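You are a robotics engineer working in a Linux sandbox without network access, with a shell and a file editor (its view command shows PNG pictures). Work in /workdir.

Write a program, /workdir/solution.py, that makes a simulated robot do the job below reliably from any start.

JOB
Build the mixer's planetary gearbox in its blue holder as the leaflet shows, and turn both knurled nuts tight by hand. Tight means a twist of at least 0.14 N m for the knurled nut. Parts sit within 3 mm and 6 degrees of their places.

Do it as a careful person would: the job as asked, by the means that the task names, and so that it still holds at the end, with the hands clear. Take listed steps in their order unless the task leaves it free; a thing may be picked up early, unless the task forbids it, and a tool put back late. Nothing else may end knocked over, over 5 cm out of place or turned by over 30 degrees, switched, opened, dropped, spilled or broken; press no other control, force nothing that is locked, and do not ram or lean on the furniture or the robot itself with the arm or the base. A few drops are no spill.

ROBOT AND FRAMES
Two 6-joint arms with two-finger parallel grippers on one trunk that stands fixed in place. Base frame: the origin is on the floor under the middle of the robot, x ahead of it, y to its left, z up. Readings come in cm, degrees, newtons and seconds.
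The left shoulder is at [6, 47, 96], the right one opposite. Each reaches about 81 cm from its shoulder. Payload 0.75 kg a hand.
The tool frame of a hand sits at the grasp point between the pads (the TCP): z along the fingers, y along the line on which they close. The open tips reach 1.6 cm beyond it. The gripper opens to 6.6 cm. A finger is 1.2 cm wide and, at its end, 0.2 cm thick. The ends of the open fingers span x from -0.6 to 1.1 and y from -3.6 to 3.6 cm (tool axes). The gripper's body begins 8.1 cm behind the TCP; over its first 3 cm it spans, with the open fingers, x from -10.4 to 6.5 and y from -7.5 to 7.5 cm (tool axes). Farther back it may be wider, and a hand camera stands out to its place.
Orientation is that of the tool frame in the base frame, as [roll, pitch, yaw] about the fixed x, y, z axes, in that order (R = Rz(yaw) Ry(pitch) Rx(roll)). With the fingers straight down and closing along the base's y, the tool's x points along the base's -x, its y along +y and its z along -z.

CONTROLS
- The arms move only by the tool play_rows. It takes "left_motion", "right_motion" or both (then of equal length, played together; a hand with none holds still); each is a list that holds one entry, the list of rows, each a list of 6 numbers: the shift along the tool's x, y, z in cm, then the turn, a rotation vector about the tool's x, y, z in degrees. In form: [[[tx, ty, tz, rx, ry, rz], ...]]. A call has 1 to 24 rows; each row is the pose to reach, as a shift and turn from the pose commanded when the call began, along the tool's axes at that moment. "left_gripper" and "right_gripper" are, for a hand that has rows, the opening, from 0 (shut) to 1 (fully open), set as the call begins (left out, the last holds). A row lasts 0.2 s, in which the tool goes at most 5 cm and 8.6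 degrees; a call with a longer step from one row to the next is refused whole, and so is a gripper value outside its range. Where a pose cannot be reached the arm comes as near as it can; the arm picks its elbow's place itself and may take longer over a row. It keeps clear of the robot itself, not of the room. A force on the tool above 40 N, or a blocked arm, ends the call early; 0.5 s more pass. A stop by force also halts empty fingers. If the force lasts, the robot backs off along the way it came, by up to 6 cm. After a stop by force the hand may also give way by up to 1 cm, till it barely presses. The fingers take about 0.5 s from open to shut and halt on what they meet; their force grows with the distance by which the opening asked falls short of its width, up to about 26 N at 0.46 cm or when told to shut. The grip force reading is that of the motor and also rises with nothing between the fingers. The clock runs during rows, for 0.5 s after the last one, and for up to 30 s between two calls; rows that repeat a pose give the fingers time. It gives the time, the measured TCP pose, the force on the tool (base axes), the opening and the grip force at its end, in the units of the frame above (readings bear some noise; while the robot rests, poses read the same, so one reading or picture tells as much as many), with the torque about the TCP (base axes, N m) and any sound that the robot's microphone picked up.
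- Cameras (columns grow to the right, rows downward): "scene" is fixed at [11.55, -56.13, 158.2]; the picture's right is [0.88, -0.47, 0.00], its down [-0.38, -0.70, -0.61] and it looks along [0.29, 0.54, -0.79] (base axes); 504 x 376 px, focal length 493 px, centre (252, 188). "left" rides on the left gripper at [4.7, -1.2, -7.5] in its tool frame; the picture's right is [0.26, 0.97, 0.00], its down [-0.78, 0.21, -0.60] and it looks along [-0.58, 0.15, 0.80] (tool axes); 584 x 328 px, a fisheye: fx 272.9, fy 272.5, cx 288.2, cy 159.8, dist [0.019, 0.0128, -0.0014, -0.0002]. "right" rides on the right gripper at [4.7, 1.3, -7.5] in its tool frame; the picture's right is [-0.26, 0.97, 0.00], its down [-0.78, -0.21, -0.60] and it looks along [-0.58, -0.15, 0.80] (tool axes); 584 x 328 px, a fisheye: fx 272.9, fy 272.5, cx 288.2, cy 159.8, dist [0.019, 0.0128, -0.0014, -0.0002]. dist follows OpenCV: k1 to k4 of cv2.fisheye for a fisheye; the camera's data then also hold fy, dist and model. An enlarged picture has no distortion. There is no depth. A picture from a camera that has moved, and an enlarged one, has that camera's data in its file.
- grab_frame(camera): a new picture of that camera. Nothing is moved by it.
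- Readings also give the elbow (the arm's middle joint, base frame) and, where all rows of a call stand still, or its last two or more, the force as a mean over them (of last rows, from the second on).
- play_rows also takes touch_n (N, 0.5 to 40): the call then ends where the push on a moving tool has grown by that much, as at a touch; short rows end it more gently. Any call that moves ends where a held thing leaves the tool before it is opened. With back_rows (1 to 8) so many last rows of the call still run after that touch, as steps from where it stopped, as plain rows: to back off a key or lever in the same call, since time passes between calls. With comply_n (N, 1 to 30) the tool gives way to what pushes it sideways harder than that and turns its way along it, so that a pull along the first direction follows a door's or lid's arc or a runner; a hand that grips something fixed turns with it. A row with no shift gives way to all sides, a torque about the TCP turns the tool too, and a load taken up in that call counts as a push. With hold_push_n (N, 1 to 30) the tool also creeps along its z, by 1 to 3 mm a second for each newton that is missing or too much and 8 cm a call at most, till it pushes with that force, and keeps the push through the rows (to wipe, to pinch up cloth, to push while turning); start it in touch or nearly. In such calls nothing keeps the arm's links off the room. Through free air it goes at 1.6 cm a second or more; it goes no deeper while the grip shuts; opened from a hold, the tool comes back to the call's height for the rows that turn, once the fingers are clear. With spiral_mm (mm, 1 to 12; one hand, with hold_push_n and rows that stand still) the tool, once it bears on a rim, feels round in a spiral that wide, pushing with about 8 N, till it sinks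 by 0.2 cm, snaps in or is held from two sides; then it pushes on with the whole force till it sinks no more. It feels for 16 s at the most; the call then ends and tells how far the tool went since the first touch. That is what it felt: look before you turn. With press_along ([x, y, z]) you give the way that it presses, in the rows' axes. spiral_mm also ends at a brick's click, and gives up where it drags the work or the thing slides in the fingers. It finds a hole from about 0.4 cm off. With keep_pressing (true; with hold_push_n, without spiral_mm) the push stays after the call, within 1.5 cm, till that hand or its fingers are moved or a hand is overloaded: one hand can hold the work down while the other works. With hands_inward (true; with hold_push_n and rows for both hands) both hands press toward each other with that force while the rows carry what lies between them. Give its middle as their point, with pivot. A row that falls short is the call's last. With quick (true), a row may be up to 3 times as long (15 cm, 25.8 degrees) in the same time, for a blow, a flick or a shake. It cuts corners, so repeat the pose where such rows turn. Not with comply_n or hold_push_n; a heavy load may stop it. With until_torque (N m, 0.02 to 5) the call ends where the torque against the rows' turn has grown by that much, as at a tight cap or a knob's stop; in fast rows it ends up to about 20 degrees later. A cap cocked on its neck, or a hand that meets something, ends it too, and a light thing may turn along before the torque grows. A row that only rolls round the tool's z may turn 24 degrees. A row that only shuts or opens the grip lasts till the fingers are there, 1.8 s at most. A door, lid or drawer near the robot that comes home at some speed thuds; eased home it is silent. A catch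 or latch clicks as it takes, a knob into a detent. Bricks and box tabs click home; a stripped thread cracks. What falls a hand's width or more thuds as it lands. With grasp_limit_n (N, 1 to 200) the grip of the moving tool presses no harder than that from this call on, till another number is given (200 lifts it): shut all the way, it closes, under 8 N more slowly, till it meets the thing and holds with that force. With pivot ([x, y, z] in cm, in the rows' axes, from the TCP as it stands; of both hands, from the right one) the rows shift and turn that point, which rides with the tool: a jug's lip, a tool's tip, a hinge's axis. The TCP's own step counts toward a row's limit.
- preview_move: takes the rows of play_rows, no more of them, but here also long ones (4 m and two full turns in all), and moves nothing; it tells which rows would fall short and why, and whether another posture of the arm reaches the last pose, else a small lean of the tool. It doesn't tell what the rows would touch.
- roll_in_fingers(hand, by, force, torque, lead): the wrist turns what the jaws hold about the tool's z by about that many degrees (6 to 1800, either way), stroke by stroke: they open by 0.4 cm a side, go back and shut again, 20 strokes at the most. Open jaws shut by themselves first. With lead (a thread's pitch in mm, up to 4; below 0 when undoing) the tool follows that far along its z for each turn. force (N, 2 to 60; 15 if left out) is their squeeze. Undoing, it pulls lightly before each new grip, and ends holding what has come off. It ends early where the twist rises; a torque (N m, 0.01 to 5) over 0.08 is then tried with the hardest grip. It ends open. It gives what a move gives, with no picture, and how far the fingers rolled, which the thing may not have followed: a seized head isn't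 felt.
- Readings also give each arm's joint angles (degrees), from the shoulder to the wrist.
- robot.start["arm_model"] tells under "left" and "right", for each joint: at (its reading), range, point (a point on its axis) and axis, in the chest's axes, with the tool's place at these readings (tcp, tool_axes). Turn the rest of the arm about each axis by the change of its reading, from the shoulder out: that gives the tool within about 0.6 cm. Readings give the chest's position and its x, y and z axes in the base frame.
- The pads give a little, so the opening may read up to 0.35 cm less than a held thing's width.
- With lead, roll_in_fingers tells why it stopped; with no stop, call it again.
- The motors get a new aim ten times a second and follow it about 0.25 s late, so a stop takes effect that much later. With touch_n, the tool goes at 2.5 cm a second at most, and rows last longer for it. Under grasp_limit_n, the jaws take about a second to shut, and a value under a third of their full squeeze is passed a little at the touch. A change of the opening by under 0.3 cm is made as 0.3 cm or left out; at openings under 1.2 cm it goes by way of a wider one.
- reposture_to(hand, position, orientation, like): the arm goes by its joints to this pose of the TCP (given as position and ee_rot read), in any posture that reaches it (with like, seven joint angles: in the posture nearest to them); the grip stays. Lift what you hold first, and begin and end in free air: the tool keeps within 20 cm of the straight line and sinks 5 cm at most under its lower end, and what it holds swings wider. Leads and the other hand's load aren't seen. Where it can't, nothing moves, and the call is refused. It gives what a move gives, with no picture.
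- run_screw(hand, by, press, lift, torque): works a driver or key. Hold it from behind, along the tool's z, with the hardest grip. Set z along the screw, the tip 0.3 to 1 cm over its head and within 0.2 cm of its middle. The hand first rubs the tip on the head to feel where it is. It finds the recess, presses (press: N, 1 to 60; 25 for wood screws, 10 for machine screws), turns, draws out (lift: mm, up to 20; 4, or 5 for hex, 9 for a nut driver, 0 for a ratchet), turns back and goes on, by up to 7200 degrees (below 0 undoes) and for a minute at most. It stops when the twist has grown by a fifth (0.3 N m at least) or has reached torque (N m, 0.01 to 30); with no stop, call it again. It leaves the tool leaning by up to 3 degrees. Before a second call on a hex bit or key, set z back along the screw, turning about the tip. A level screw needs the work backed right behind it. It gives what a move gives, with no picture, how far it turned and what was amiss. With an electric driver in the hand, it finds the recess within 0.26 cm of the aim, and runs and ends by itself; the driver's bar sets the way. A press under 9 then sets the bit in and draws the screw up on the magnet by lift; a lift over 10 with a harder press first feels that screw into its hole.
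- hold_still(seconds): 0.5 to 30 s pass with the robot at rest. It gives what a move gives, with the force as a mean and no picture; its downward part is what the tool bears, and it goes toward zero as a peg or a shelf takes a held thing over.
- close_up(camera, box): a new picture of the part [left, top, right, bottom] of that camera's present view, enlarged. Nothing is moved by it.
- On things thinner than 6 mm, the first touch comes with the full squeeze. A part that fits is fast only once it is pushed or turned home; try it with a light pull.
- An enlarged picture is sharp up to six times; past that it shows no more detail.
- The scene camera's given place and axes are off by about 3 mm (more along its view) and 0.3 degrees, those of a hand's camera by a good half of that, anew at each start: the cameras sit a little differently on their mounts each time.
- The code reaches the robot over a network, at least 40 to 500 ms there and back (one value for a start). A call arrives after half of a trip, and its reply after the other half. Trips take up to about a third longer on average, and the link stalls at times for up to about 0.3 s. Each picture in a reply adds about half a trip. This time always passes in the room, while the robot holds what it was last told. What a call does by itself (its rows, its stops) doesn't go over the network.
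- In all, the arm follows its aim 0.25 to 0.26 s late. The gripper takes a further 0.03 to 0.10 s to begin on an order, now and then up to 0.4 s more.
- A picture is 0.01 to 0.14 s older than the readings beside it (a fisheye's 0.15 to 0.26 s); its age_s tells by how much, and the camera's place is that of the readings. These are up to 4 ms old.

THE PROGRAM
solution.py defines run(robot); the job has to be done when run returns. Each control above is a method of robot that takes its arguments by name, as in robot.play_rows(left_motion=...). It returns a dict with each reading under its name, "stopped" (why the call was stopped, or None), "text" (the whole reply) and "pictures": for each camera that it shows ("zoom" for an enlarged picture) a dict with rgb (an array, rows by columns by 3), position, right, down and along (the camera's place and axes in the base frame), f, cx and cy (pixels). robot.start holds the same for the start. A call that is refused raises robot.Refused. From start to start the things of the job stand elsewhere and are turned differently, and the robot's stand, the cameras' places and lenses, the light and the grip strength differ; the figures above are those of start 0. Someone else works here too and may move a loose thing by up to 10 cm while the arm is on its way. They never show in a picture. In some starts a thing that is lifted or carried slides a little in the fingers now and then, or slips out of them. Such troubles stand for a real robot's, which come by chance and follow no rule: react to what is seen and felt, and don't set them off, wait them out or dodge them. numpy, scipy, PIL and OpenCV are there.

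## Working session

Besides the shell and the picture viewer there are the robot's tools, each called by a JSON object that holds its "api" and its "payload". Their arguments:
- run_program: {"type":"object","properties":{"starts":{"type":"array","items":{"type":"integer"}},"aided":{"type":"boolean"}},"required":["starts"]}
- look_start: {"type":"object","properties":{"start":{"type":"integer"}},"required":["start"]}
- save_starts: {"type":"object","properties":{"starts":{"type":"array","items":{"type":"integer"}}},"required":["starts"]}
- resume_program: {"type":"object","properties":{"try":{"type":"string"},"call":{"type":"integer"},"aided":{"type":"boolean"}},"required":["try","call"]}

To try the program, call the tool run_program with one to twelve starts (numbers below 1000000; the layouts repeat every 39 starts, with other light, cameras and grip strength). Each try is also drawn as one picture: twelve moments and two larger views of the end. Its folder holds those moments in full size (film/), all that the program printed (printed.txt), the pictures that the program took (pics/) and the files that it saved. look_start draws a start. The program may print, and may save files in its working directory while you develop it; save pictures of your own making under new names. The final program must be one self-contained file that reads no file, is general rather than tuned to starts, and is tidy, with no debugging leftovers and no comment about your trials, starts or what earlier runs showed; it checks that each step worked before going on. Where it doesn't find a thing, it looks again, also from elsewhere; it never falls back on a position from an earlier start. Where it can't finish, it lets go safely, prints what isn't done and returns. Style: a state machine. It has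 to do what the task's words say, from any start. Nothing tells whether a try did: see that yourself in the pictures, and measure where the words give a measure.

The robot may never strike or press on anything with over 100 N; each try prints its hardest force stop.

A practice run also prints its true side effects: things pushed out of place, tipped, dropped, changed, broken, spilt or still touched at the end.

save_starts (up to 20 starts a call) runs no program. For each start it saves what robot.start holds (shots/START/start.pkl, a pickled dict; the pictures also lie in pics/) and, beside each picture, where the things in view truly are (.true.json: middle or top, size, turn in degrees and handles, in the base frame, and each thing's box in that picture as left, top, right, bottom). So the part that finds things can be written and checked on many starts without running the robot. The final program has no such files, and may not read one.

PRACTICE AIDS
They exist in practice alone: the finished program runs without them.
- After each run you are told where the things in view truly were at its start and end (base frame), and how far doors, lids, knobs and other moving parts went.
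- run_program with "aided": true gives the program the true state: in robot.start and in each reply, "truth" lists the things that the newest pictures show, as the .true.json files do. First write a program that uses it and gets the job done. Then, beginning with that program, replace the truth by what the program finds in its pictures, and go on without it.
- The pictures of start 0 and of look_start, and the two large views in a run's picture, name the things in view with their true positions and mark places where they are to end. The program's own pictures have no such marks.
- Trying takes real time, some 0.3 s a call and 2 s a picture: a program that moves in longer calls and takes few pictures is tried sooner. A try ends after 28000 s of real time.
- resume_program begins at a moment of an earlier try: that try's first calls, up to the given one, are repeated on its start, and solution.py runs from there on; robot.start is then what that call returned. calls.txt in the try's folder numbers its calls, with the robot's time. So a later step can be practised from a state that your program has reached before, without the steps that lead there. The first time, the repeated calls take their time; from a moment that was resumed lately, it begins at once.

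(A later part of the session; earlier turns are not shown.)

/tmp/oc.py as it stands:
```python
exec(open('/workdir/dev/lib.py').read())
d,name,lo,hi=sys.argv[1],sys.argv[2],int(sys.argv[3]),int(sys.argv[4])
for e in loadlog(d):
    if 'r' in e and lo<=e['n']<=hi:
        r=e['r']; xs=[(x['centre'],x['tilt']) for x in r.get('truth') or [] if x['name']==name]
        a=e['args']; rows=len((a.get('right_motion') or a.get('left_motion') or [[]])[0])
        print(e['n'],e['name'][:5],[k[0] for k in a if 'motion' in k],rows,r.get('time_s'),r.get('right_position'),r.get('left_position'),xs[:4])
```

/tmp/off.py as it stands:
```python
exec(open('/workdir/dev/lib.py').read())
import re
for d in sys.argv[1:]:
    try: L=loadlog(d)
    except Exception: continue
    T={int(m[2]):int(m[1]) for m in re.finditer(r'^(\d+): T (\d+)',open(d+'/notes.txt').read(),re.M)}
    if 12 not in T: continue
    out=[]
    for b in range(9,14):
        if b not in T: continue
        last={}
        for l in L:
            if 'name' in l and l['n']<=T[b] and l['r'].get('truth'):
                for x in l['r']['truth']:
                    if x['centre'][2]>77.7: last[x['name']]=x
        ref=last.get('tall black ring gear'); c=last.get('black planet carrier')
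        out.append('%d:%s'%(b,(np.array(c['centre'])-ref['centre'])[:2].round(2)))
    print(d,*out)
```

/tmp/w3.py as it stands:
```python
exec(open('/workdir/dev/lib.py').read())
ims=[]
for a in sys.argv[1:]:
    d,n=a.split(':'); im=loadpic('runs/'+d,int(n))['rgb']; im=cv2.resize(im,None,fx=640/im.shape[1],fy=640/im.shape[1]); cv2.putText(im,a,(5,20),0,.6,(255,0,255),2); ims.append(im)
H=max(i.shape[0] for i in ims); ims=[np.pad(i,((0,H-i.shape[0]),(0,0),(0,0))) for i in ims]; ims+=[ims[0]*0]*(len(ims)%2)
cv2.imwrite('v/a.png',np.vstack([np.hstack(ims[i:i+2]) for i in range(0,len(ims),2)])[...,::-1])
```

```bash
cd /workdir; cat src/f_world.py
```

```text
# ----------------------------------------------------------------------------------------------
# What is known of the bench, and how the gripper gets at things on it.
# ----------------------------------------------------------------------------------------------

TRAVEL = BENCH + 13.5
DOWN = np.diag([-1.0, 1, -1])
WORK_AREA = ((-24, 24), (-59, 40))  # ahead of and to the left of the holder
BORDER = -43  # to the right of this lie the things of another job
CELL = 0.4


def leaflet_corners(foot, right, left):
    return [(foot + x, y, BENCH + z) for y in (right, left) for x, z in ((0, 0), (15, 27), (25, 0))]


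@dataclass(eq=False)
class Thing:
    kind: Kind
    frame: np.ndarray
    fitted: bool = False
    set_aside: bool = False

    @property
    def body(self):
        return self.kind.shape, self.frame

    @property
    def middle(self):
        return self.kind.middle(self.frame)

    def clashes(self, other):
        """Whether the two cannot both be there."""
        apart = length((self.middle - other.middle)[:2])
        if self.kind is other.kind:
            return apart < max(1.7, 0.7 * self.kind.width)
        alike = abs(self.kind.height - other.kind.height) < 2 or tipped(self.frame) or tipped(other.frame)
        return apart < 1.2 and alike and BLOCK not in (self.kind, other.kind)


class World:
    def __init__(self, holder):
        self.holder = holder
        self.things = []
        self.lost = []  # things that were not there when the hand came for them
        ahead, across = (np.arange(*ends, CELL) for ends in WORK_AREA)
        self.cells = np.stack(np.broadcast_arrays(ahead[:, None], across, 0), -1) + holder[:3, 3]
        self.green = np.zeros(self.cells.shape[:2], bool)
        self.bench = self.green.copy()
        self.own = self.cells[..., 1] > holder[1, 3] + BORDER
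        self.clutter = Shape().box((0, 150), (-150, holder[1, 3] + BORDER), (0, BENCH + 5.5))
        self.searched = self.own
        self.raise_walls()

    def note_bench(self, view):
        """Take in where a view shows the bare bench."""
        green = view.sample(view.project(self.cells), view.colours["green"].astype(np.float32)) > 0.9
        green[green] = view.sees(self.cells[green])
        self.green |= ndimage.binary_opening(green)
        if self.green.any():
            rim = cv2.convexHull(np.argwhere(self.green)[:, ::-1].astype(np.int32))
            self.bench = cv2.fillConvexPoly(self.green.astype(np.uint8), rim, 1) > 0
        self.raise_walls()

    def raise_walls(self):
        """Leaflets stand in a row behind the holder, except where the bench was seen to go on, and for
        a few cm beyond its end. A wall is behind them."""
        xs, ys = self.cells[:, 0, 0], self.cells[0, :, 1]
        ends = np.where(self.green, xs[:, None], 0).max(0)[np.abs(ys - self.holder[1, 3]) < 14]
        foot = self.holder[0, 3] + np.clip(np.percentile(ends, 70) - self.holder[0, 3], 8.5, 11)
        gaps = self.green[(xs > foot + 2.5) & (xs < foot + 11)].sum(0) > 1
        beyond = ndimage.binary_dilation(~self.green.any(0), iterations=4)
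        gaps = ndimage.binary_dilation(gaps, iterations=12, mask=beyond)
        edges = np.r_[-150, ys, 150]
        self.leaflets, self.foot = Shape(), foot
        for run, in ndimage.find_objects(ndimage.label(~np.r_[False, gaps, False])[0]):
            right, left = edges[run][[0, -1]]
            if left - right > 9:
                self.leaflets.hull(leaflet_corners(foot, right, left))
        self.walls = Shape().box((0, 150), (-150, 150), (0, BENCH)).box((-40, 18), (-70, 70), (0, 89))
        self.walls.box((foot + 19.5, 150), (-150, 150), (0, 200))
        self.walls.box((xs[0], 150), (ys[-1], 150), (0, BENCH + 7))
        self.walls.hulls += self.leaflets.hulls

    def on_bench(self, places):
        cells = np.round((places[..., :2] - self.cells[0, 0, :2]) / CELL).astype(int) + 1
        rows, columns = np.moveaxis(np.clip(cells, 0, np.array(self.bench.shape) + 1), -1, 0)
        return np.pad(self.bench & self.searched, 1)[rows, columns]

    def gearbox(self):
        return [(HOLDER, self.holder)] + [thing.body for thing in self.things if thing.fitted]

    def loose(self):
        return [thing for thing in self.things if not thing.fitted and thing.kind is not BLOCK]

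    def in_holder(self, thing):
        return length((thing.middle - self.holder[:3, 3])[:2]) < 4.5 and thing.frame[2, 3] > BENCH + 0.7

    def hinders(self, thing, wanted):
        """Whether a loose thing stands on a wanted one, or stands tall beside the holder."""
        if length((thing.middle - self.holder[:3, 3])[:2]) < 8 and thing.kind.heights(thing.frame)[1] > BENCH + 2.6:
            return True
        return not tipped(thing.frame) and self.support(thing.kind, thing.frame[:3, 3])[0] in wanted

    def bodies(self, but=None):
        return [(HOLDER, self.holder)] + [thing.body for thing in self.things if thing is not but]

    def enter(self, thing):
        """Note a loose thing, in the place of whatever was believed to lie there."""
        self.things = [other for other in self.things if other.fitted or not thing.clashes(other)] + [thing]

    def foreign(self, thing, missed):
        """Whether what looks like a part rather is one of the other job's things."""
        return thing.frame[1, 3] < self.holder[1, 3] + BORDER and (thing.kind not in missed or any(
            thing.clashes(other) and tipped(thing.frame) == tipped(other.frame) for other in self.lost))

    def support(self, kind, place):
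        """What a part that stands over this place rests on, if not the bench, and at what height."""
        for thing in self.things:
            x, y, _ = carry(inverse(thing.frame), place)
            if thing.kind is BLOCK and abs(x) < 2.3 and abs(y) < 9.6:
                return thing, BENCH + (2.0 if kind is BLACK_CARRIER else BLOCK.height)
            if (thing.kind.reversible and not thing.fitted and kind.height > 2.5 and kind is not BLOCK
                    and math.hypot(x, y) < thing.kind.width / 2 + 0.1):
                return thing, thing.frame[2, 3] + thing.kind.height
        x, y, _ = carry(inverse(self.holder), place)
        return None, BENCH + 0.6 * (abs(x) < 4.3 and abs(y) < 5.6)

    def drop(self, kind, frame):
        """How far a part in this pose is above the bench, the holder's plate or the block."""
        skin = carry(frame, kind.shape.skin)
        floor = np.full(len(skin), BENCH)
        blocks = [(thing.frame, (2.3, 9.6), BLOCK.height) for thing in self.things if thing.kind is BLOCK]
        for base, half, height in [(self.holder, (4.2, 5.5), 0.6), *blocks]:
            over = (np.abs(carry(inverse(base), skin)[:, :2]) < np.array(half) - 0.2).all(1)
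            floor[over & (height < 1 or over.mean() > 0.5)] = BENCH + height
        return (skin[:, 2] - floor).min()

    def laid_down(self, kind, frame):
        """How a part comes to rest when it is let go in this pose."""
        tilt = kind.lying[0] if kind.lying and tipped(frame) and not kind.reversible else 0
        frame = tilted_to(frame, tilt, kind.middle(frame))
        return shifted(frame, -UP * self.drop(kind, frame))

    def obstacles(self, place, but=None):
        """Points on everything that stands round a place."""
        points = np.vstack([carry(frame, shape.skin) for shape, frame in self.bodies(but)])
        away = length(points[:, :2] - place[:2])
        return points[(away < 22) & (points[:, 2] > place[2] - 2.5)]

    def clearance(self, tool, opening, points):
        """The gripper's room, less an allowance that grows with the distance from its tips."""
        hand = fingers(round(opening, 1))
        corners = np.vstack(hand.corners + PALM.corners)
        reach, upper = length(corners - PINCH), corners[:, 2] < -4
        corners = carry(tool, corners)
        room = (self.walls.distance(corners) - 0.07 * reach)[reach > opening / 2 + 2].min()
        room = max(room, room / 8 + 0.085)  # at need, a part of that allowance is given up
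        room = self.clutter.distance(corners[upper]).min(initial=room)
        local = carry(inverse(tool), points[points[:, 2] > corners[:, 2].min() - 0.03])
        allowance = 0.04 * np.maximum(1.6 - local[:, 2], 0)
        for shape, near in ((hand, (np.abs(local[:, 0]) < 4.2) & (local[:, 2] < 2.6)),
                            (PALM, local[:, 2] < -5.5)):
            near &= np.abs(local[:, 1]) < 8.5
            room = (shape.distance(local[near]) - allowance[near]).min(initial=room)
        return room


def grasp(kind, lean, yaw):
    """The tool's pose in the frame of a part that it holds. The fingers lean about the line on
    which they close: with the camera below them for a positive lean, else with it above."""
    rotation = about_z(yaw) @ about_y(-lean) @ DOWN
    to_corner = np.clip(lean / 75, -0.2, 0.2)
    height = kind.grip + 0.5 * abs(math.cos(lean * RAD)) + (0.5 - abs(to_corner)) * abs(math.sin(lean * RAD))
    return pose(UP * height - rotation @ (PINCH + (to_corner, 0, 0)), rotation)


def tool_for(kind, frame, lean, yaw):
    """The tool's pose that holds a part in this pose, with the fingertips clear of what it lies on."""
    tool = (frame if kind.eared else unspun(frame)) @ grasp(kind, lean, yaw)
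    if tipped(frame):
        return shifted(tool, UP * max(0, kind.heights(frame)[0] + 0.12 - carry(tool, TIP_CORNERS)[:, 2].min()))
    return tool


def squared(grip, kind):
    """Where the shutting pads bring a part that stands so in the tool's frame."""
    pinch = carry(grip, UP * (kind.grip + 0.3))
    tilt = np.cross(grip[:3, 2], grip[:3, 2] * (1, 0, 1)) / RAD
    return nudge(np.r_[0, -pinch[1], 0, tilt], pinch) @ grip


def stances(world, arm, thing, frame, opening, rise, leans=range(-50, 51, 5)):
    """The cost of each lean and yaw at which the arm can hold a part in this pose."""
    kind, costs = thing.kind, {}
    points = world.obstacles(carry(frame, UP * kind.grip), thing)
    if kind.eared:
        ears = length(kind.shape.skin[:, :2]) > kind.width / 2 + 0.15
        points = np.vstack([points, carry(frame, kind.shape.skin[ears])])
    # Only under a wide part that lies on its side is there room for one finger to be the lower.
    yaws = [yaw for yaw in range(0, 360, 10)
            if kind.eared or not on_its_side(frame) or abs(wrap(yaw, 180)) <= 30 * (kind.width > 4)]
    for lean, yaw in itertools.product(leans, yaws):
        tool = tool_for(kind, frame, lean, yaw)
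        strain = max(arm.strain(tool), arm.strain(shifted(tool, UP * rise)))
        if strain < 1:
            room = min(world.clearance(tool, width, points)
                       for width in {opening, kind.width if kind.eared else opening})
            if room > 0.03:
                costs[lean, yaw] = 2 * strain ** 2 + 12 * max(0, 0.6 - room) ** 2 + awkward(tool)
    return costs


def lean_of(tool):
    return math.atan2(-tool[2, 0], -tool[2, 2]) / RAD


def awkward(tool):
    """The camera sees best from straight above, and the fingers hold best when upright."""
    lean = lean_of(tool)
    return (((lean + 26) / 40) ** 2 + (lean / 32) ** 2) / 2 + 6 * tool[2, 1] ** 2


@dataclass
class Plan:
    arm: Arm
    thing: Thing
    goal: np.ndarray
    lean: float
    pick_yaw: float
    place_yaw: float
    cost: float = 0.0
    fits: bool = False  # whether the part goes into the gearbox, or is only set aside

    def likeness(self, other):
        turns = wrap(np.array([self.pick_yaw - other.pick_yaw, self.place_yaw - other.place_yaw]))
        return (self.arm is other.arm) * np.exp(-((self.lean - other.lean) / 15) ** 2 - (turns / 40) ** 2).sum()


def cheapest(plans):
    return min(filter(None, plans), key=lambda plan: plan.cost, default=None)


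def plan_transfer(world, arms, thing, start, goal, rise, failed, held=None):
    """The easiest way, unlike the failed ones, to take a part, unless it is held, to the goal."""
    kind, plans = thing.kind, []
    leans = [lean for lean in range(-150, 151, 5)
             if all(abs(abs(lean) - tilt_of(frame)) < 53 + 10 * tipped(start) for frame in (start, goal))]
    for arm in arms:
        if held:
            picks = {(held.lean, held.pick_yaw): 0}
        else:
            picks = stances(world, arm, thing, start, open_for(kind), 5, leans)
        places = stances(world, arm, thing, goal, kind.width + 0.5, rise, sorted({lean for lean, _ in picks}))
        for (lean, pick_yaw), (same, place_yaw) in itertools.product(picks, places):
            if lean == same and not (kind.eared and (pick_yaw - place_yaw) % 180):
                plan = Plan(arm, thing, goal, lean, pick_yaw, place_yaw)
                plan.cost = picks[lean, pick_yaw] + places[lean, place_yaw] + sum(map(plan.likeness, failed))
                plans.append(plan)
    return cheapest(plans)


def roomy_places(world, thing):
    """Places on the bench, the best first, where a part has room round it."""
    free = world.bench & world.own
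    free[world.cells[..., 0] > world.foot - 6] = False
    for shape, frame in world.bodies(thing):
        cells = np.round((carry(frame, shape.skin)[:, :2] - world.cells[0, 0, :2]) / CELL).astype(int)
        free[tuple(np.clip(cells, 0, np.array(free.shape) - 1).T)] = False
    room = ndimage.distance_transform_edt(np.pad(free, 1))[1:-1, 1:-1] * CELL - thing.kind.size / 2
    away = length((world.cells - world.holder[:3, 3])[..., :2])
    merit = np.where((room > 1.5) & (away > 11), np.minimum(room, 5) - away / 15, -np.inf)
    while merit.max() > -np.inf:
        place = world.cells[np.unravel_index(merit.argmax(), merit.shape)]
        merit[length(world.cells - place) < 6] = -np.inf
        yield place


def plan_aside(world, arms, thing, failed, held=None, onward=None):
    """A way to bring a part to a roomy place on the bench: upright, else leaning so that it falls
    upright, else on its side. With onward, only to poses for which that gives a further plan."""
    kind = thing.kind
    rounds = [[about_z(yaw) for yaw in ((0, 45, 90, 135) if kind.eared else (0,))]]
    if tipped(thing.frame) or held and abs(held.lean) > 30:
        tilt = 30 if kind.reversible else kind.lying[0] if kind.lying else 0
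        if tilt_of(thing.frame) > 115:
            tilt = min(90, tilt + 38)
        rounds.append([about_z(yaw) @ about_y(tilt) for yaw in range(0, 360, 45)])
        if kind is OUTPUT_CARRIER and tipped(thing.frame):  # it hardly stands on its shaft
            rounds.reverse()
    for turns, place in itertools.product(rounds, list(itertools.islice(roomy_places(world, thing), 8))):
        plans = []
        for turned in turns:
            goal = pose(rotation=turned)
            goal = shifted(goal, place - kind.middle(goal) * (1, 1, 0) - UP * kind.heights(goal)[0])
            plan = plan_transfer(world, arms, thing, thing.frame, goal, 5, failed, held)
            if plan and onward:
                further = onward(thing, world.laid_down(kind, goal))
                plan = further and replace(plan, cost=plan.cost + further.cost)
            plans.append(plan)
        if any(plans):
            return cheapest(plans)
    return None


@dataclass
class Stroke:
    """The clockwise way of the fingers round a nut."""

    arm: Arm
    lean: float
    first: float
    span: float
    depth: float  # how much lower than to carry it they grip
    opening: float  # on the way back
    cost: float
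    drift: np.ndarray = field(default_factory=lambda: np.zeros(3))  # of the arm's readings, by its end

    def tool(self, nut, share=0.0, height=0.0):
        tool = tool_for(NUT, nut, self.lean, self.first - share * self.span)
        return shifted(tool, UP * (height - self.depth) + share * self.drift)

    def play(self, nut, start, end):
        self.arm.glide(self.arm.through(self.tool(nut, share) for share in np.linspace(start, end, 16)[1:]))


def plan_stroke(world, arms, nut, seat, spans, depth, opening, failed):
    """The longest easy stroke round a nut. A deep grip holds best with the fingers upright."""
    strokes = []
    for arm in arms:
        costs = stances(world, arm, nut, shifted(seat, -UP * depth), opening, 3)
        angles = {stance: arm.angles_for(tool_for(NUT, seat, *stance)) for stance in costs}
        for (lean, first), span in itertools.product(costs, spans):
            way = [(lean, yaw % 360) for yaw in range(first - span, first + 1, 10)]
            worst = max(costs.get(stance, np.inf) for stance in way)
            if worst < np.inf and np.abs(np.diff([angles[stance] for stance in way], axis=0)).max() < 20:
                tried = sum(other.arm is arm and abs(other.lean - lean) < 12 for other in failed)
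                cost = 300 / span + worst + tried + depth * (lean / 10) ** 2
                strokes.append(Stroke(arm, lean, first, span, depth, opening, cost))
    if not strokes:
        raise Trouble("there is no room to turn the nut")
    return cheapest(strokes)


def open_for(kind):
    return min(kind.width + 1.6, FULL_OPENING)


def lifted(arm, angles, level):
    """Raise the arm at its shoulder till the whole gripper is above a level."""
    angles = angles.copy()
    for _ in range(3):
        points = carry(arm.tool_at(angles), HAND_CORNERS)
        lowest = points[points[:, 2].argmin()]
        angles[SHOULDER] -= max(0, level - lowest[2]) / length((lowest - arm.chain.shoulder)[:2]) / RAD
    return angles


def drawn_back(arm, angles, foot):
    """Draw the arm back till the whole gripper is before the row of leaflets."""
    for _ in range(2):
        x, _, z = carry(arm.tool_at(angles), HAND_CORNERS).T
        depth = (x - foot - (z - BENCH) * 15 / 27)[z < BENCH + 31].max(initial=-9) + 4
        if depth > 0:
            angles = angles + np.r_[np.linalg.solve(arm.chain.rates(angles)[:3, :3], (-depth, 0, 0)), 0, 0, 0]
    return angles


def travel(arm, target, foot, hang=0.0, **options):
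    """Go over everything on the bench, and before the leaflets, to a pose."""
    start, (end,) = arm.angles, arm.through([target])
    count = int(np.abs(end - start).max() / 5) + 2
    over = [lifted(arm, angles, TRAVEL + hang) for angles in np.linspace(start, end, count)]
    path = [start, over[0], *(drawn_back(arm, angles, foot) for angles in over), over[-1], end]
    arm.glide([angles for pair in itertools.pairwise(path) for angles in np.linspace(*pair, 4)[1:]], **options)


def viewpoint(arm, point, lean, yaw, distance):
    """The tool's pose from which its camera sees a point just ahead of the fingertips."""
    rotation = about_z(yaw) @ about_y(-lean) @ DOWN
    eye = arm.mount[:3, 3]
    return pose(point - rotation @ (eye + unit(np.array([1.0, 0, 1.6]) - eye) * distance), rotation)


def bearing(arm, point):
    way = point - arm.chain.shoulder
    return math.atan2(way[1], way[0]) / RAD


def find_viewpoint(world, arm, point, distance, lean, turned):
    """The viewpoint nearest to the wished lean and turn from the arm's own line, or None."""
    choices = sorted(itertools.product(range(-50, 51, 5), range(-90, 91, 10)),
                     key=lambda choice: math.hypot(choice[0] - lean, (choice[1] - turned) / 2))
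    points = world.obstacles(point)
    for lean, turned in choices:
        tool = viewpoint(arm, point, lean, bearing(arm, point) + turned + 180 * (lean < 0), distance)
        if arm.strain(tool) < 0.7 and world.clearance(tool, FULL_OPENING, points) > 2.5:
            return tool
    return None
```

```bash
cd /workdir; cat /tmp/w2.py; echo ------; cat /tmp/id.py; echo -----; cat dev/lib.py; echo ----; cat dev/harness.py
```

```text
exec(open('/workdir/dev/lib.py').read())
d=sys.argv[1]; L={l['view']:l for l in loadlog(d) if 'view' in l}
ims=[]
for n in map(int,sys.argv[2:]):
    v=View(loadpic(d,n),None,L[n]['meta']['bench'])
    im=v.rgb.copy(); m=np.zeros_like(im); m[v.colours['green']]=(0,160,0); m[v.colours['bronze']]=(200,150,0); m[v.colours['red']]=(255,0,0); m[v.colours['blue']]=(0,0,255)
    im=cv2.resize(np.hstack([im,m]),(640,320),interpolation=cv2.INTER_AREA); cv2.putText(im,str(n),(5,20),0,.7,(255,0,255),2); ims.append(im)
ims+=[ims[0]*0]*(len(ims)%2)
cv2.imwrite('v/a.png',np.vstack([np.hstack(ims[i:i+2]) for i in range(0,len(ims),2)])[...,::-1])
------
exec(open('/workdir/dev/lib.py').read())
import time
d='runs/048_start92'; L=loadlog(d)
for n in (248,259,335,215,330):
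    j=load_state(d,187); w=j.world; w.things=[t for t in w.things if t.kind is not OUTPUT_CARRIER]
    t0=time.time(); s=take_stock(w,zoom_at(d,n,L),[OUTPUT_CARRIER]); print(n,[(t.kind.name,t.middle,round(tilt_of(t.frame))) for t in s],'%.1f s'%(time.time()-t0))
    if n==259:
        t0=time.time(); j.failed=[]; j.setbacks=0; j.choose(); p=j.plan; print(p.thing.kind.name,p.arm.name,p.lean,p.pick_yaw,p.place_yaw,p.cost,p.fits,p.goal[:3,3],tilt_of(p.goal),time.time()-t0)
        print(lean_of(tool_for(p.thing.kind,p.thing.frame,p.lean,p.pick_yaw)),lean_of(tool_for(p.thing.kind,p.goal,p.lean,p.place_yaw)))
d='runs/048_start46'; L=loadlog(d)
for n in (130,139,292,400,444,66):
    j=load_state(d,140); w=j.world; w.things=[t for t in w.things if not tipped(t.frame)]
    t0=time.time(); s=take_stock(w,zoom_at(d,n,L),[STEEL_PLANET]); print(n,[(t.kind.name,t.middle,round(tilt_of(t.frame))) for t in s],'%.1f s'%(time.time()-t0))
-----
import sys,glob,pickle,json,os; sys.path.insert(0,'/workdir'); sys.path.insert(0,'/workdir/dev')
from off import *
for _f in sorted(glob.glob('/workdir/src/*.py')): exec(compile(open(_f).read(),_f,'exec'))
def draw(view,bodies,others=(),z=1.0,col=(255,0,0),im=None,gamma=.8):
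    if im is None:
        im=cv2.resize((255*(view.rgb/255.)**gamma).astype(np.uint8),None,fx=z,fy=z,interpolation=cv2.INTER_CUBIC)
    _,px,_=view.edges(bodies,others)
    for u in (px+.5)*z-.5: cv2.circle(im,tuple(np.round(u*16).astype(int)),12,col,-1,cv2.LINE_AA,4)
    return im
def shapefit(build,par,free,obs,prior,rounds=4,verbose=True):
    """obs: list of [view, frame]; fits the free parameters of build(par) and each frame"""
    par=dict(par)
    for it in range(rounds):
        sh=build(par); n=len(free); A=np.eye(n)*4; b=np.zeros(n); ms=[]
        sp=sh.spacing
        for o in obs:
            v,T=o
            f=fit([v],[(sh,T)],T[:3,3],prior,reach=.15 if it<2 else .08); o[1]=T=f.motion@T; ms.append(f.match)
            eye=carry(inverse(T),v.eye); L,_=sh.edges(eye); pts,px,nr=v.edges([(sh,T)])
            if len(pts)<10: continue
            from scipy.spatial import cKDTree
            idx=cKDTree(carry(T,L)).query(pts)[1]
            Jp=np.zeros((len(pts),n))
            for k,name in enumerate(free):
                for e in (1e-4,-1e-4):
                    L2,_=build({**par,name:par[name]+e}).edges(eye)
                    if len(L2)==len(L): Jp[:,k]=((v.project(carry(T,L2[idx]))-px)*nr).sum(1)/e; break
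            Jc=np.einsum('nk,nkj->nj',nr,pixel_rates(v,pts,T[:3,3]))
            w=int(max(3,(.1 if it<rounds-3 else .04)*v.scale(T[:3,3])))
            pl,cl=v.steps_across(px,nr,w); lk=cl*np.exp(-.5*(pl/(w/2.5))**2); lk/=lk.sum(1,keepdims=True)+.2
            W=lk.sum(1); r=(lk*pl).sum(1)
            C=(Jc.T*W)@Jc+np.linalg.inv(prior)*4; B=(Jp.T*W)@Jc
            A+=(Jp.T*W)@Jp-B@np.linalg.solve(C,B.T); b+=Jp.T@r-B@np.linalg.solve(C,Jc.T@r)
        dp=np.linalg.solve(A,b)
        for k,name in enumerate(free): par[name]+=dp[k]
    if verbose: print(' '.join(f'{k}={par[k]:.3f}' for k in free),'match %.2f'%np.mean(ms))
    return par
def loadpic(d,n):
    calls=[int(l.split()[0]) for l in open(d+'/calls.txt') if 'close_up' in l or 'grab_frame' in l]
    fs=sorted([f for f in glob.glob(f'{d}/pics/*.png') if not os.path.basename(f).startswith('000')],key=lambda f:int(os.path.basename(f).split('_')[0]))
    f=fs[calls.index(n)-len(calls)]; c=json.load(open(f[:-4]+'.json')); c={k:(np.array(v) if isinstance(v,list) else v) for k,v in c.items()}
    c['rgb']=cv2.imread(f)[...,::-1].copy(); return c
def logged_views(d,name,least=.5):
    """last fit of each picture whose only body is this kind: [view, frame]"""
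    out={}
    for l in loadlog(d):
        if 'fit' in l and [b[0] for b in l['bodies']]==[name] and l['match']>least: out[l['fit']]=l
    obs=[]
    for n,l in out.items():
        v=View(loadpic(d,n),l['frame']); v.n=n
        g=lambda s:fingers(s) if isinstance(s,float) else (globals()[s].shape if isinstance(globals()[s],Kind) else globals()[s])
        v.blockers=[(g(s),f,gr) for s,f,gr in l['others'] if s is not None]
        obs.append([v,l['motion']@l['bodies'][0][1]])
    return obs
def radial(v,T,z,r0,r1,at=(0,0),least=4,a=np.arange(0,360,4.)):
    r=np.arange(r0,r1,.008)
    P=carry(T,(heading(a)[:,None]*r[None,:,None]+[*at,z]).reshape(-1,3)); px=v.project(P).reshape(len(a),len(r),2)
    S=v.sample(px); g=length(np.diff(S,axis=1)); ok=v.sees(P).reshape(len(a),len(r))[:,1:]
    g=(g*ok).sum(0)/(ok.sum(0)+1e-9); rr=r[1:]-.004
    pk=[i for i in range(1,len(g)-1) if g[i]>g[i-1] and g[i]>=g[i+1] and g[i]>least]
    return ' '.join('%.3f(%d)'%(rr[i]+.004*(g[i-1]-g[i+1])/(g[i-1]-2*g[i]+g[i+1]),g[i]) for i in pk)
def survey_data(d):
    H,S=pickle.load(open(d+'/S.pkl','rb'))
    for s in S:
        v=s['view']=View(loadpic(d,s['n']),s['frame'])
        if s['tool'] is not None: v.blockers.append((fingers(6.6),s['tool'],.06))
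    return H,S
_h=open('/workdir/dev/harness.py').read(); exec(_h[_h.index('KINDS_BY='):_h.index('def show_truth')])
def zooms(runs):
    out=[]
    for d in runs:
        H,S=survey_data(d); 
        allt={(x['name'],tuple(x['centre'])):x for s in S for x in s['truth'] if x['name'] in KINDS_BY}
        for s in S:
            if s['tag']!='zoom': continue
            v=s['view']; x=min(allt.values(),key=lambda x:length(v.project(np.array(x['centre']))-v.size/2))
            out.append((d,H,v,x,list(allt.values())))
    return out

def load_state(d,n):
    import io,types
    class U(pickle.Unpickler):
        def find_class(s,m,name): return globals()[name] if name in globals() and isinstance(globals()[name],type) and m not in('numpy',) and not m.startswith('numpy') else super().find_class(m,name)
        def persistent_load(s,p):
            if p[0]=='robot': return None
            if p[0]=='g': return globals()[p[1]]
            if p[0]=='e': return globals()[p[1]][p[2]]
            return View({**p[2],'rgb':np.zeros((328,584,3) if p[2].get('model')=='fisheye' else (376,504,3),np.uint8)},None,p[2].get('bench'))
    return upgrade(U(open('%s/state_%04d.pkl'%(d,n),'rb')).load()[1])
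exec(_h[_h.index('def upgrade'):_h.index('RESUME=None')])
def zoom_at(d,n,L=None):
    L=L or loadlog(d); l=[l for l in L if l.get('view')==n][-1]; v=View(loadpic(d,n),l['frame'],l['meta']['bench'])
    f=[l for l in L if l.get('fit')==n]
    if f: v.blockers=[(fingers(s),fr,g) for s,fr,g in f[0]['others'] if isinstance(s,float)]
    return v
def note(*a): print(*[('%.2f'%x if isinstance(x,(float,np.floating)) else x) for x in a])
np.set_printoptions(precision=2, suppress=True, linewidth=220)
----
# ---- development harness ----
import pickle, time, os, traceback
np.set_printoptions(precision=2, suppress=True, linewidth=220)
class DBG: n=0; views=[]; log=[]; robot=None; t0=time.time(); truth={}; last=None
_print=print; _out=open('notes.txt','w')
def print(*a,**k): _print(*a,**k,file=_out,flush=True)
def note(*a):
    print('%d:'%DBG.n, *[('%.2f'%x if isinstance(x,(float,np.floating)) else x) for x in a])
class Proxy:
    def __init__(s,r): s._r=r; s.start=r.start; s.Refused=r.Refused; s._truth(r.start)
    def _truth(s,r):
        if r.get('truth'): DBG.last=r['truth']
    def __getattr__(s,name):
        f=getattr(s._r,name)
        def call(**k):
            DBG.n+=1; r=f(**k); s._truth(r)
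            ex=[l for l in r['text'].split('\n') if not l.startswith(('left_','right_','chest','time_s','truth')) and 'joints allow' not in l and 'cx and cy' not in l and 'stops so far' not in l]
            if ex and name not in('close_up','grab_frame'): print('%d: !!'%DBG.n,name,ex)
            DBG.log.append(dict(n=DBG.n,name=name,args=k,r={a:b for a,b in r.items() if a not in('pictures','text')}))
            return r
        return call
_init=View.__init__
def _vinit(s,picture,frame=None,bench=None):
    _init(s,picture,frame,picture.get('bench',bench)); s.n=DBG.n; s.marks=[]; s.meta={k:v for k,v in picture.items() if k!='rgb'}; s.meta['bench']=s.bench
    DBG.log.append(dict(view=s.n,meta=s.meta,frame=s.frame))
    flush_views(); DBG.views.append(s)
View.__init__=_vinit
def flush_views(keep=3):
    while len(DBG.views)>keep:
        v=DBG.views.pop(0)
        if not v.marks: continue
        im=cv2.resize((255*(v.rgb/255.)**.8).astype(np.uint8),None,fx=1.5,fy=1.5,interpolation=cv2.INTER_CUBIC)
        for k,px in enumerate(v.marks[-4:]):
            for u in (px+.5)*1.5-.5: cv2.circle(im,tuple(np.round(u*16).astype(int).tolist()),13,[(255,0,0),(0,255,255),(255,0,255),(255,255,0)][k],-1,cv2.LINE_AA,4)
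        cv2.imwrite('dbg_%04d.jpg'%v.n,im[...,::-1])
_fit=fit
def fit(views,bodies,pivot,spread,others=(),*a,**k):
    r=_fit(views,bodies,pivot,spread,others,*a,**k)
    for v in views:
        key=tuple(id(b[0]) for b in bodies); px=v.edges([(s,r.motion@f) for s,f in bodies],others)[1]
        if getattr(v,'key',None)==key:
            if r.match>=v.best: v.marks[-1]=px; v.best=r.match
        else: v.marks.append(px); v.key=key; v.best=r.match
        DBG.log.append(dict(fit=v.n,meta=v.meta,frame=v.frame,bodies=[(shape_name(s),f) for s,f in bodies],others=[(shape_name(s),f,g) for s,f,g in [*others,*v.blockers]],motion=r.motion,match=r.match))
    return r
KINDS_BY={'gearbox housing':HOUSING,'large ball bearing':LARGE_BEARING,'output carrier':OUTPUT_CARRIER,'steel planet gear':STEEL_PLANET,'tall black ring gear':TALL_RING,'black planet carrier':BLACK_CARRIER,'bronze planet gear':BRONZE_PLANET,'short bronze ring gear':SHORT_RING,'motor pinion':PINION,'gearbox end cover':COVER,'small ball bearing':SMALL_BEARING,'knurled nut':NUT}
def shape_name(s):
    for n,k in globals().items():
        if k is s or (isinstance(k,Kind) and k.shape is s): return n
    return round(2*abs(s.corners[0][0][1]),1) if len(s.corners)==6 else None
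def true_thing(x):
    k=KINDS_BY[x['name']]; return Thing(k,pose([*x['centre'][:2],x['foot_top_z'][0]],yaw=x['yaw']+90*k.eared))
def show_truth(kind):
    for x in DBG.last or []:
        if KINDS_BY.get(x['name']) is kind: print('   truth',x['centre'],x['foot_top_z'],'yaw',x['yaw'],'tilt',x['tilt'])
def dump(job):
    flush_views(0); pickle.dump(DBG.log,open('log.pkl','wb')); _print('real %.0f s, cpu %.0f s, calls %d'%(time.time()-DBG.t0,time.process_time(),DBG.n))
_drive=Arm.drive
def _d(s,path,**k):
    q0=s.angles.copy(); l0=s.lead; pl=s.play.copy()
    try: return _drive(s,path,**k)
    finally: DBG.log.append(dict(drive=DBG.n,arm=s.name,q0=q0,lead0=l0,aim=np.array(path[-1]),q=s.angles.copy(),lead=s.lead,lag=s.lag.copy(),play=pl,force=s.force,n=len(path)))
Arm.drive=_d
class _P(pickle.Pickler):
    def persistent_id(s,o):
        if isinstance(o,Proxy): return ('robot',)
        if isinstance(o,(Kind,enum.Enum)) or (isinstance(o,Shape) and o is HOLDER) or (isinstance(o,type) and o.__module__==__name__):
            if isinstance(o,enum.Enum): return ('e',type(o).__name__,o.name)
            for n,k in globals().items():
                if k is o: return ('g',n)
        if isinstance(o,View): return ('view',getattr(o,'role','scene'),o.meta)
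class _U(pickle.Unpickler):
    def persistent_load(s,p):
        if p[0]=='robot': return DBG.robot
        if p[0]=='g': return globals()[p[1]]
        if p[0]=='e': return globals()[p[1]][p[2]]
        return View({**p[2],'rgb':np.zeros((328,584,3) if p[2].get('model')=='fisheye' else (376,504,3),np.uint8)})
def checkpoint(job):
    with open('state_%04d.pkl'%DBG.n,'wb') as f: _P(f).dump((DBG.n,job))
def restore():
    import io,base64
    DBG.n,job=_U(io.BytesIO(base64.b64decode(RESUME))).load()
    for k,v in dict(turned=0,stroke=None,failed=[],failed_strokes=[],doubts=[],interrupted=State.CHOOSE).items(): job.__dict__.setdefault(k,v)
    job.plan=None; upgrade(job); return job
def upgrade(job):
    o=job.world
    if not hasattr(o,'own'):
        w=job.world=World(o.holder); w.things=o.things; k=o.green.shape[1]; w.green[:,-k:]=o.green; w.bench[:,-k:]=o.bench; w.raise_walls()
    job.world.__dict__.setdefault('lost',[])
    return job
RESUME=None
```

```bash
cd /workdir; python3 /tmp/w3.py 051_start127:298 051_start127:300 051_start127:301 051_start127:302 051_start127:303 051_start127:304; python3 /tmp/oc.py runs/051_start127 "output carrier" 280 310
```

```text
280 play_ ['r'] 2 616.2 [54.85, -5.46, 80.39] [29.83, 46.29, 104.24] [([55.4, 10.6, 77.0], 0)]
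281 play_ ['r'] 2 617.2 [54.89, -5.43, 80.39] [29.83, 46.29, 104.24] [([55.4, 10.6, 77.0], 0)]
282 play_ ['r'] 2 618.3 [54.86, -5.37, 80.35] [29.83, 46.29, 104.24] [([55.4, 10.6, 77.0], 0)]
283 play_ ['r'] 2 619.3 [54.93, -5.46, 80.18] [29.83, 46.29, 104.24] [([55.4, 10.6, 77.0], 0)]
284 play_ ['r'] 2 620.4 [54.89, -5.48, 80.07] [29.83, 46.29, 104.24] [([55.4, 10.6, 77.0], 0)]
285 play_ ['r'] 2 621.4 [54.89, -5.49, 79.99] [29.83, 46.29, 104.24] [([55.4, 10.6, 77.0], 0)]
286 close [] 0 None None None [([55.4, 10.6, 77.0], 0)]
287 play_ ['r'] 1 623.2 [54.87, -5.5, 79.87] [29.83, 46.29, 104.24] [([55.4, 10.6, 77.0], 0)]
288 play_ ['r'] 8 625.5 [54.76, -5.37, 81.03] [29.83, 46.29, 104.24] [([55.4, 10.6, 77.0], 0)]
289 play_ ['r'] 8 627.7 [54.74, -5.54, 85.2] [29.83, 46.29, 104.24] [([55.4, 10.6, 77.0], 0)]
290 play_ ['r'] 1 628.8 [54.77, -5.58, 85.23] [29.83, 46.29, 104.24] [([55.4, 10.6, 77.0], 0)]
291 close [] 0 None None None [([55.4, 10.6, 77.0], 0)]
292 play_ ['r'] 24 635.2 [28.65, -47.74, 104.31] [29.83, 46.29, 104.24] [([55.4, 10.6, 77.0], 0)]
293 play_ ['l'] 23 640.4 [28.54, -47.76, 104.26] [55.43, 11.25, 83.48] [([57.6, 17.9, 77.2], 160)]
294 close [] 0 None None None [([57.5, 20.1, 76.8], 117)]
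295 play_ ['l'] 1 641.7 [28.52, -47.76, 104.26] [55.44, 11.24, 83.49] [([57.5, 23.4, 75.6], 71)]
296 play_ ['l'] 8 643.9 [28.5, -47.76, 104.25] [55.24, 11.17, 84.24] [([57.5, 23.4, 75.6], 71)]
297 play_ ['l'] 8 646.2 [28.47, -47.78, 104.23] [55.3, 11.14, 86.72] [([57.5, 23.4, 75.6], 71)]
298 play_ ['l'] 1 647.0 [28.46, -47.79, 104.23] [55.31, 11.14, 86.77] [([57.5, 23.4, 75.6], 71)]
299 play_ ['l'] 12 650.1 [28.44, -47.79, 104.23] [56.13, 13.37, 95.16] [([57.5, 23.4, 75.6], 71)]
300 grab_ [] 0 None None None [([57.5, 23.4, 75.6], 71)]
301 close [] 0 None None None [([57.5, 23.4, 75.6], 71)]
302 close [] 0 None None None [([57.5, 23.4, 75.6], 71)]
303 close [] 0 None None None [([57.5, 23.4, 75.6], 71)]
304 close [] 0 None None None [([57.5, 23.4, 75.6], 71)]
305 play_ ['l'] 24 719.9 [28.35, -47.83, 104.29] [30.08, 46.48, 104.2] [([57.5, 23.4, 75.6], 71)]
306 play_ ['r'] 24 725.4 [50.49, -14.28, 88.55] [30.03, 46.5, 104.15] [([57.5, 23.4, 75.6], 71)]
307 play_ ['r'] 8 727.6 [48.64, -9.45, 79.03] [30.01, 46.5, 104.14] [([57.5, 23.4, 75.6], 71)]
308 close [] 0 None None None [([57.5, 23.4, 75.6], 71)]
309 play_ ['r'] 1 729.2 [48.64, -9.44, 79.02] [29.99, 46.51, 104.13] [([57.5, 23.4, 75.6], 71)]
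310 play_ ['r'] 4 730.6 [48.66, -9.63, 77.2] [29.98, 46.51, 104.13] [([57.5, 23.4, 75.6], 71)]Traceback (most recent call last):
  File "/tmp/w3.py", line 4, in <module>
    d,n=a.split(':'); im=loadpic('runs/'+d,int(n))['rgb']; im=cv2.resize(im,None,fx=640/im.shape[1],fy=640/im.shape[1]); cv2.putText(im,a,(5,20),0,.6,(255,0,255),2); ims.append(im)
                         ~~~~~~~^^^^^^^^^^^^^^^^^^
  File "<string>", line 41, in loadpic
ValueError: 298 is not in list
```

```bash
cd /workdir; python3 /tmp/w3.py 051_start127:294 051_start127:300 051_start127:301 051_start127:302 051_start127:303 051_start127:304; cat runs/051_start127/printed.txt | head -5 | cut -c1-300
```

```text
built 2 []
real 1298 s, cpu 402 s, calls 561
```

View /workdir/v/a.png

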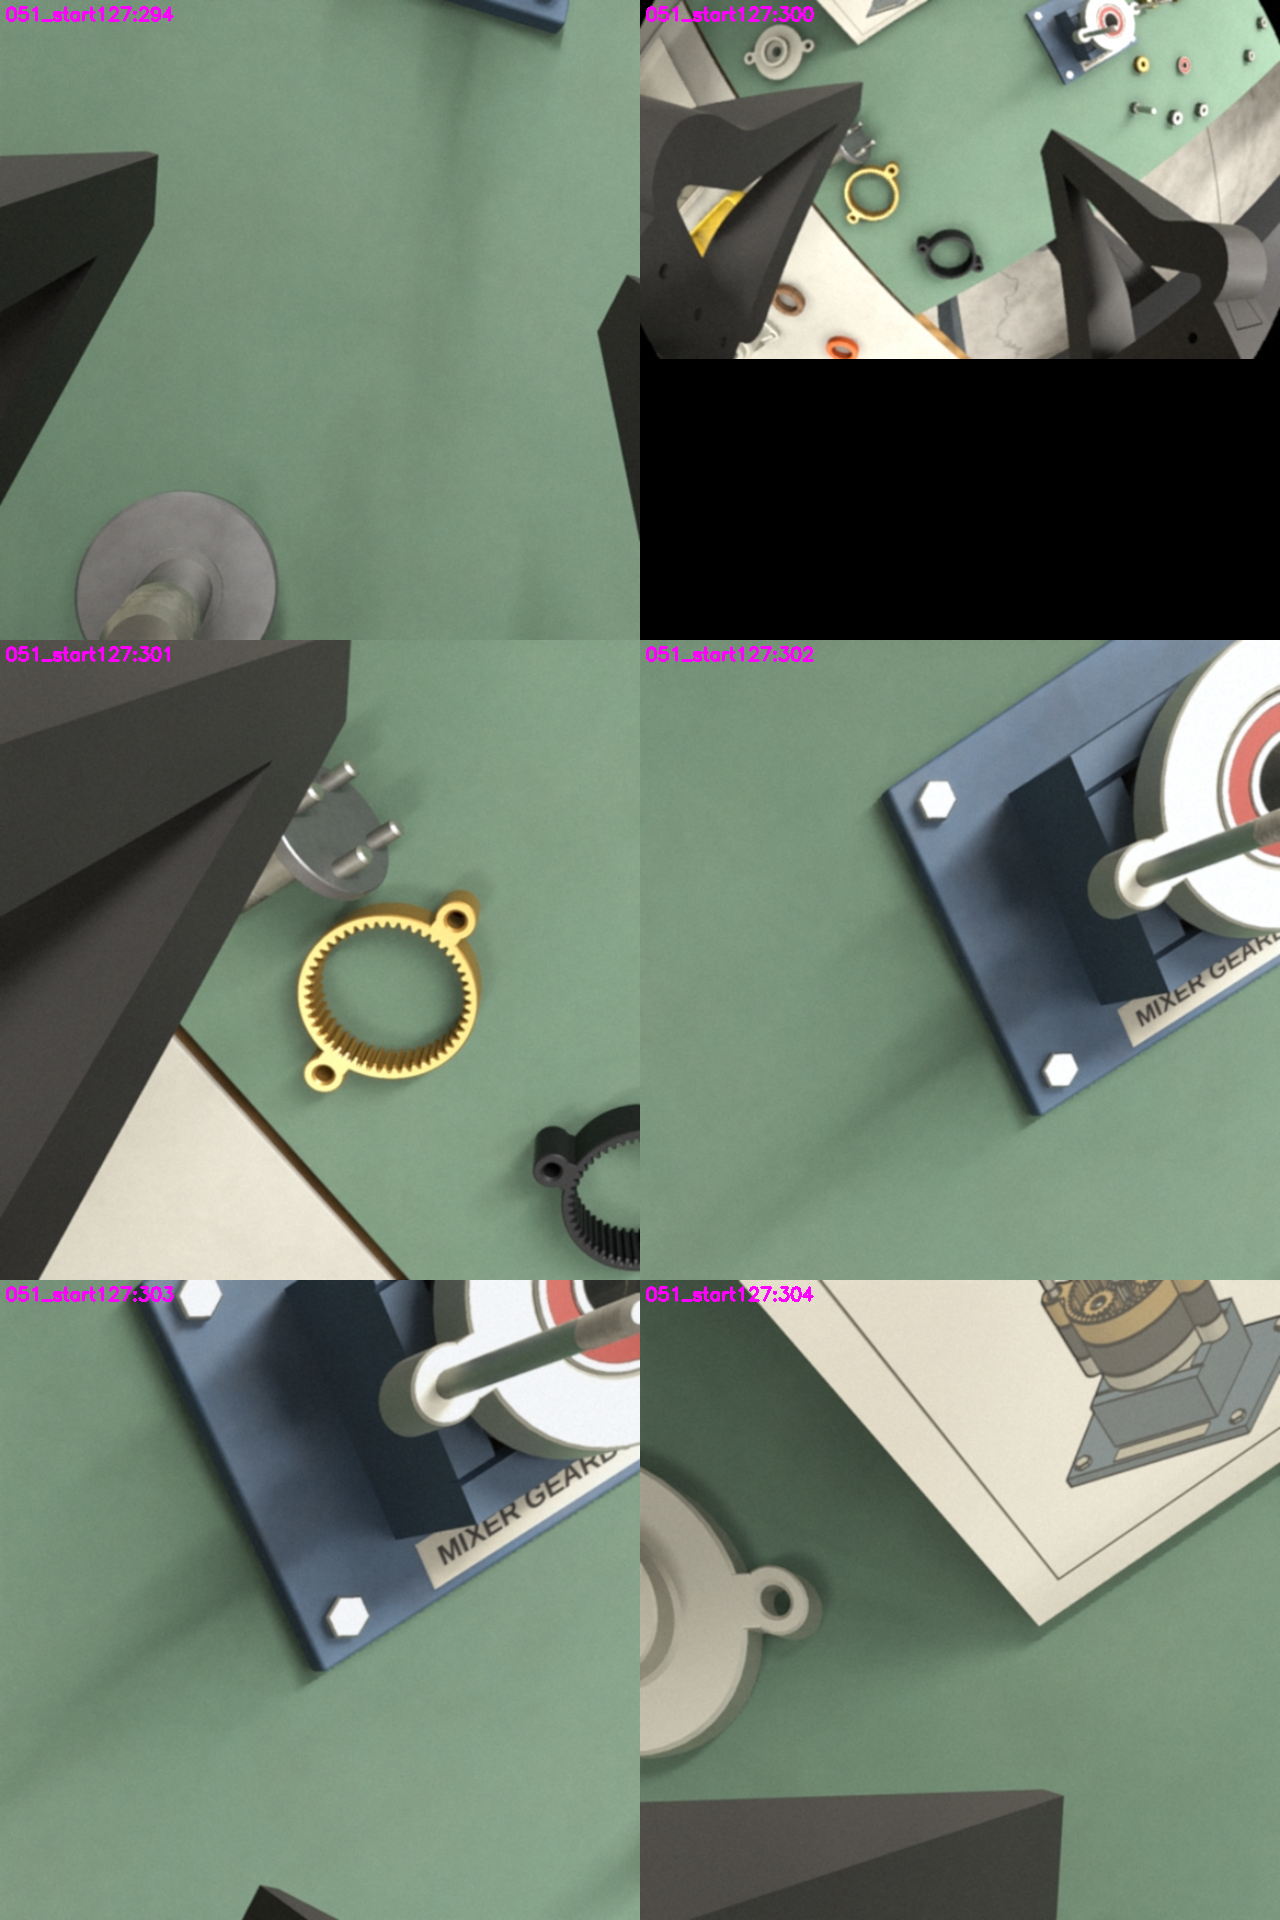

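```bash
cd /workdir; grep -n -B22 -A14 "BAD" runs/051_start46/notes.txt | grep -v "turned\|ident" | cut -c1-230 | head -60
```

```text
167-238: locate large bearing 0.79 [ 0.01 -0.03  0.07 -0.13  0.18 -0.  ]
168-245: opening 3.09 [-0.04  0.04 -0.13  0.06 -0.08  0.23]
169-248: grip 0.74 [-0.   -0.04  0.06  0.1   0.01 -0.  ]
170-250: gearbox 0.71 419 [-0.04 -0.08 -0.16  0.17  0.13  0.07]
172-250: grip 0.83 [ 0.    0.   -0.01 -0.12 -0.23 -0.  ]
173-250: seen [ 0.22  0.08 -6.02 -0.01  0.31  0.06] over entry 5.12
174-257: gearbox 0.72 542 [ 0.07 -0.1   0.16 -0.19 -0.21 -0.06]
176-257: grip 0.83 [-0.   -0.   -0.02 -0.04 -0.09  0.  ]
177-257: seen [ 0.11 -0.14 -1.07 -0.15 -0.38 -0.13] over entry 0.17
178-261: down 0.17/0.18/0 0.05/0.24/-1 -0.11/0.07/-1 -0.04/0.18/1 -0.41/0.02/2 left -0.01
179-262: gearbox 0.66 510 [ 0.05 -0.03  0.01  0.22  0.13 -0.22]
181-262: grip 0.53 [ 0.05 -0.05  0.04 -0.03  0.    0.  ]
182-262: seen [-0.03  0.02 -0.53  0.73 -0.12 -0.18] over entry -0.37
183-267: gearbox 0.67 606 [-0.02 -0.01 -0.01 -0.07 -0.09 -0.06]
185-267: placed 0.61 [ 0.1  -0.05  1.03 -0.16 -0.15  0.  ]
186-269: gearbox 0.67 582 [ 0.07 -0.16 -0.03  0.34  0.04 -0.12]
188-269: placed 0.70 [-0.08  0.06  0.24 -0.49  0.63 -0.  ]
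189:   TRUTH [50.1, 0.5, 79.0] [78.0, 80.1] tilt 17 seat z 78.10 BAD
190-269: T 2 538
191-269: == output carrier left -20 30 120 0.45  [40.81  6.41 77.  ] 0.00
192-271: locate output carrier 0.69 [-0.1   0.01  0.06  0.23 -0.03 -0.01]
193-274: locate output carrier 0.68 [-0.02  0.02 -0.07 -0.02 -0.06 -0.01]
194-287: opening 4.21 [-0.03  0.   -0.08 -0.34 -0.02  0.71]
195-290: grip 0.71 [ 0.02  0.01  0.07 -0.06 -0.11 -0.06]
196-292: gearbox 0.78 228 [ 0.03 -0.19 -0.06  0.17 -0.09 -0.07]
198-292: grip 0.77 [ 0.01  0.   -0.    0.   -0.09 -0.05]
199-292: seen [-0.02 -0.2  -5.91  0.26  0.3  -0.22] over entry 1.71
200-296: gearbox 0.77 277 [ 0.02  0.    0.04  0.13  0.04 -0.08]
202-296: grip 0.77 [-0.01  0.01 -0.    0.19  0.12  0.04]
203-296: seen [ 0.03 -0.02 -4.63 -0.39 -0.13  0.36] over entry 0.43
```

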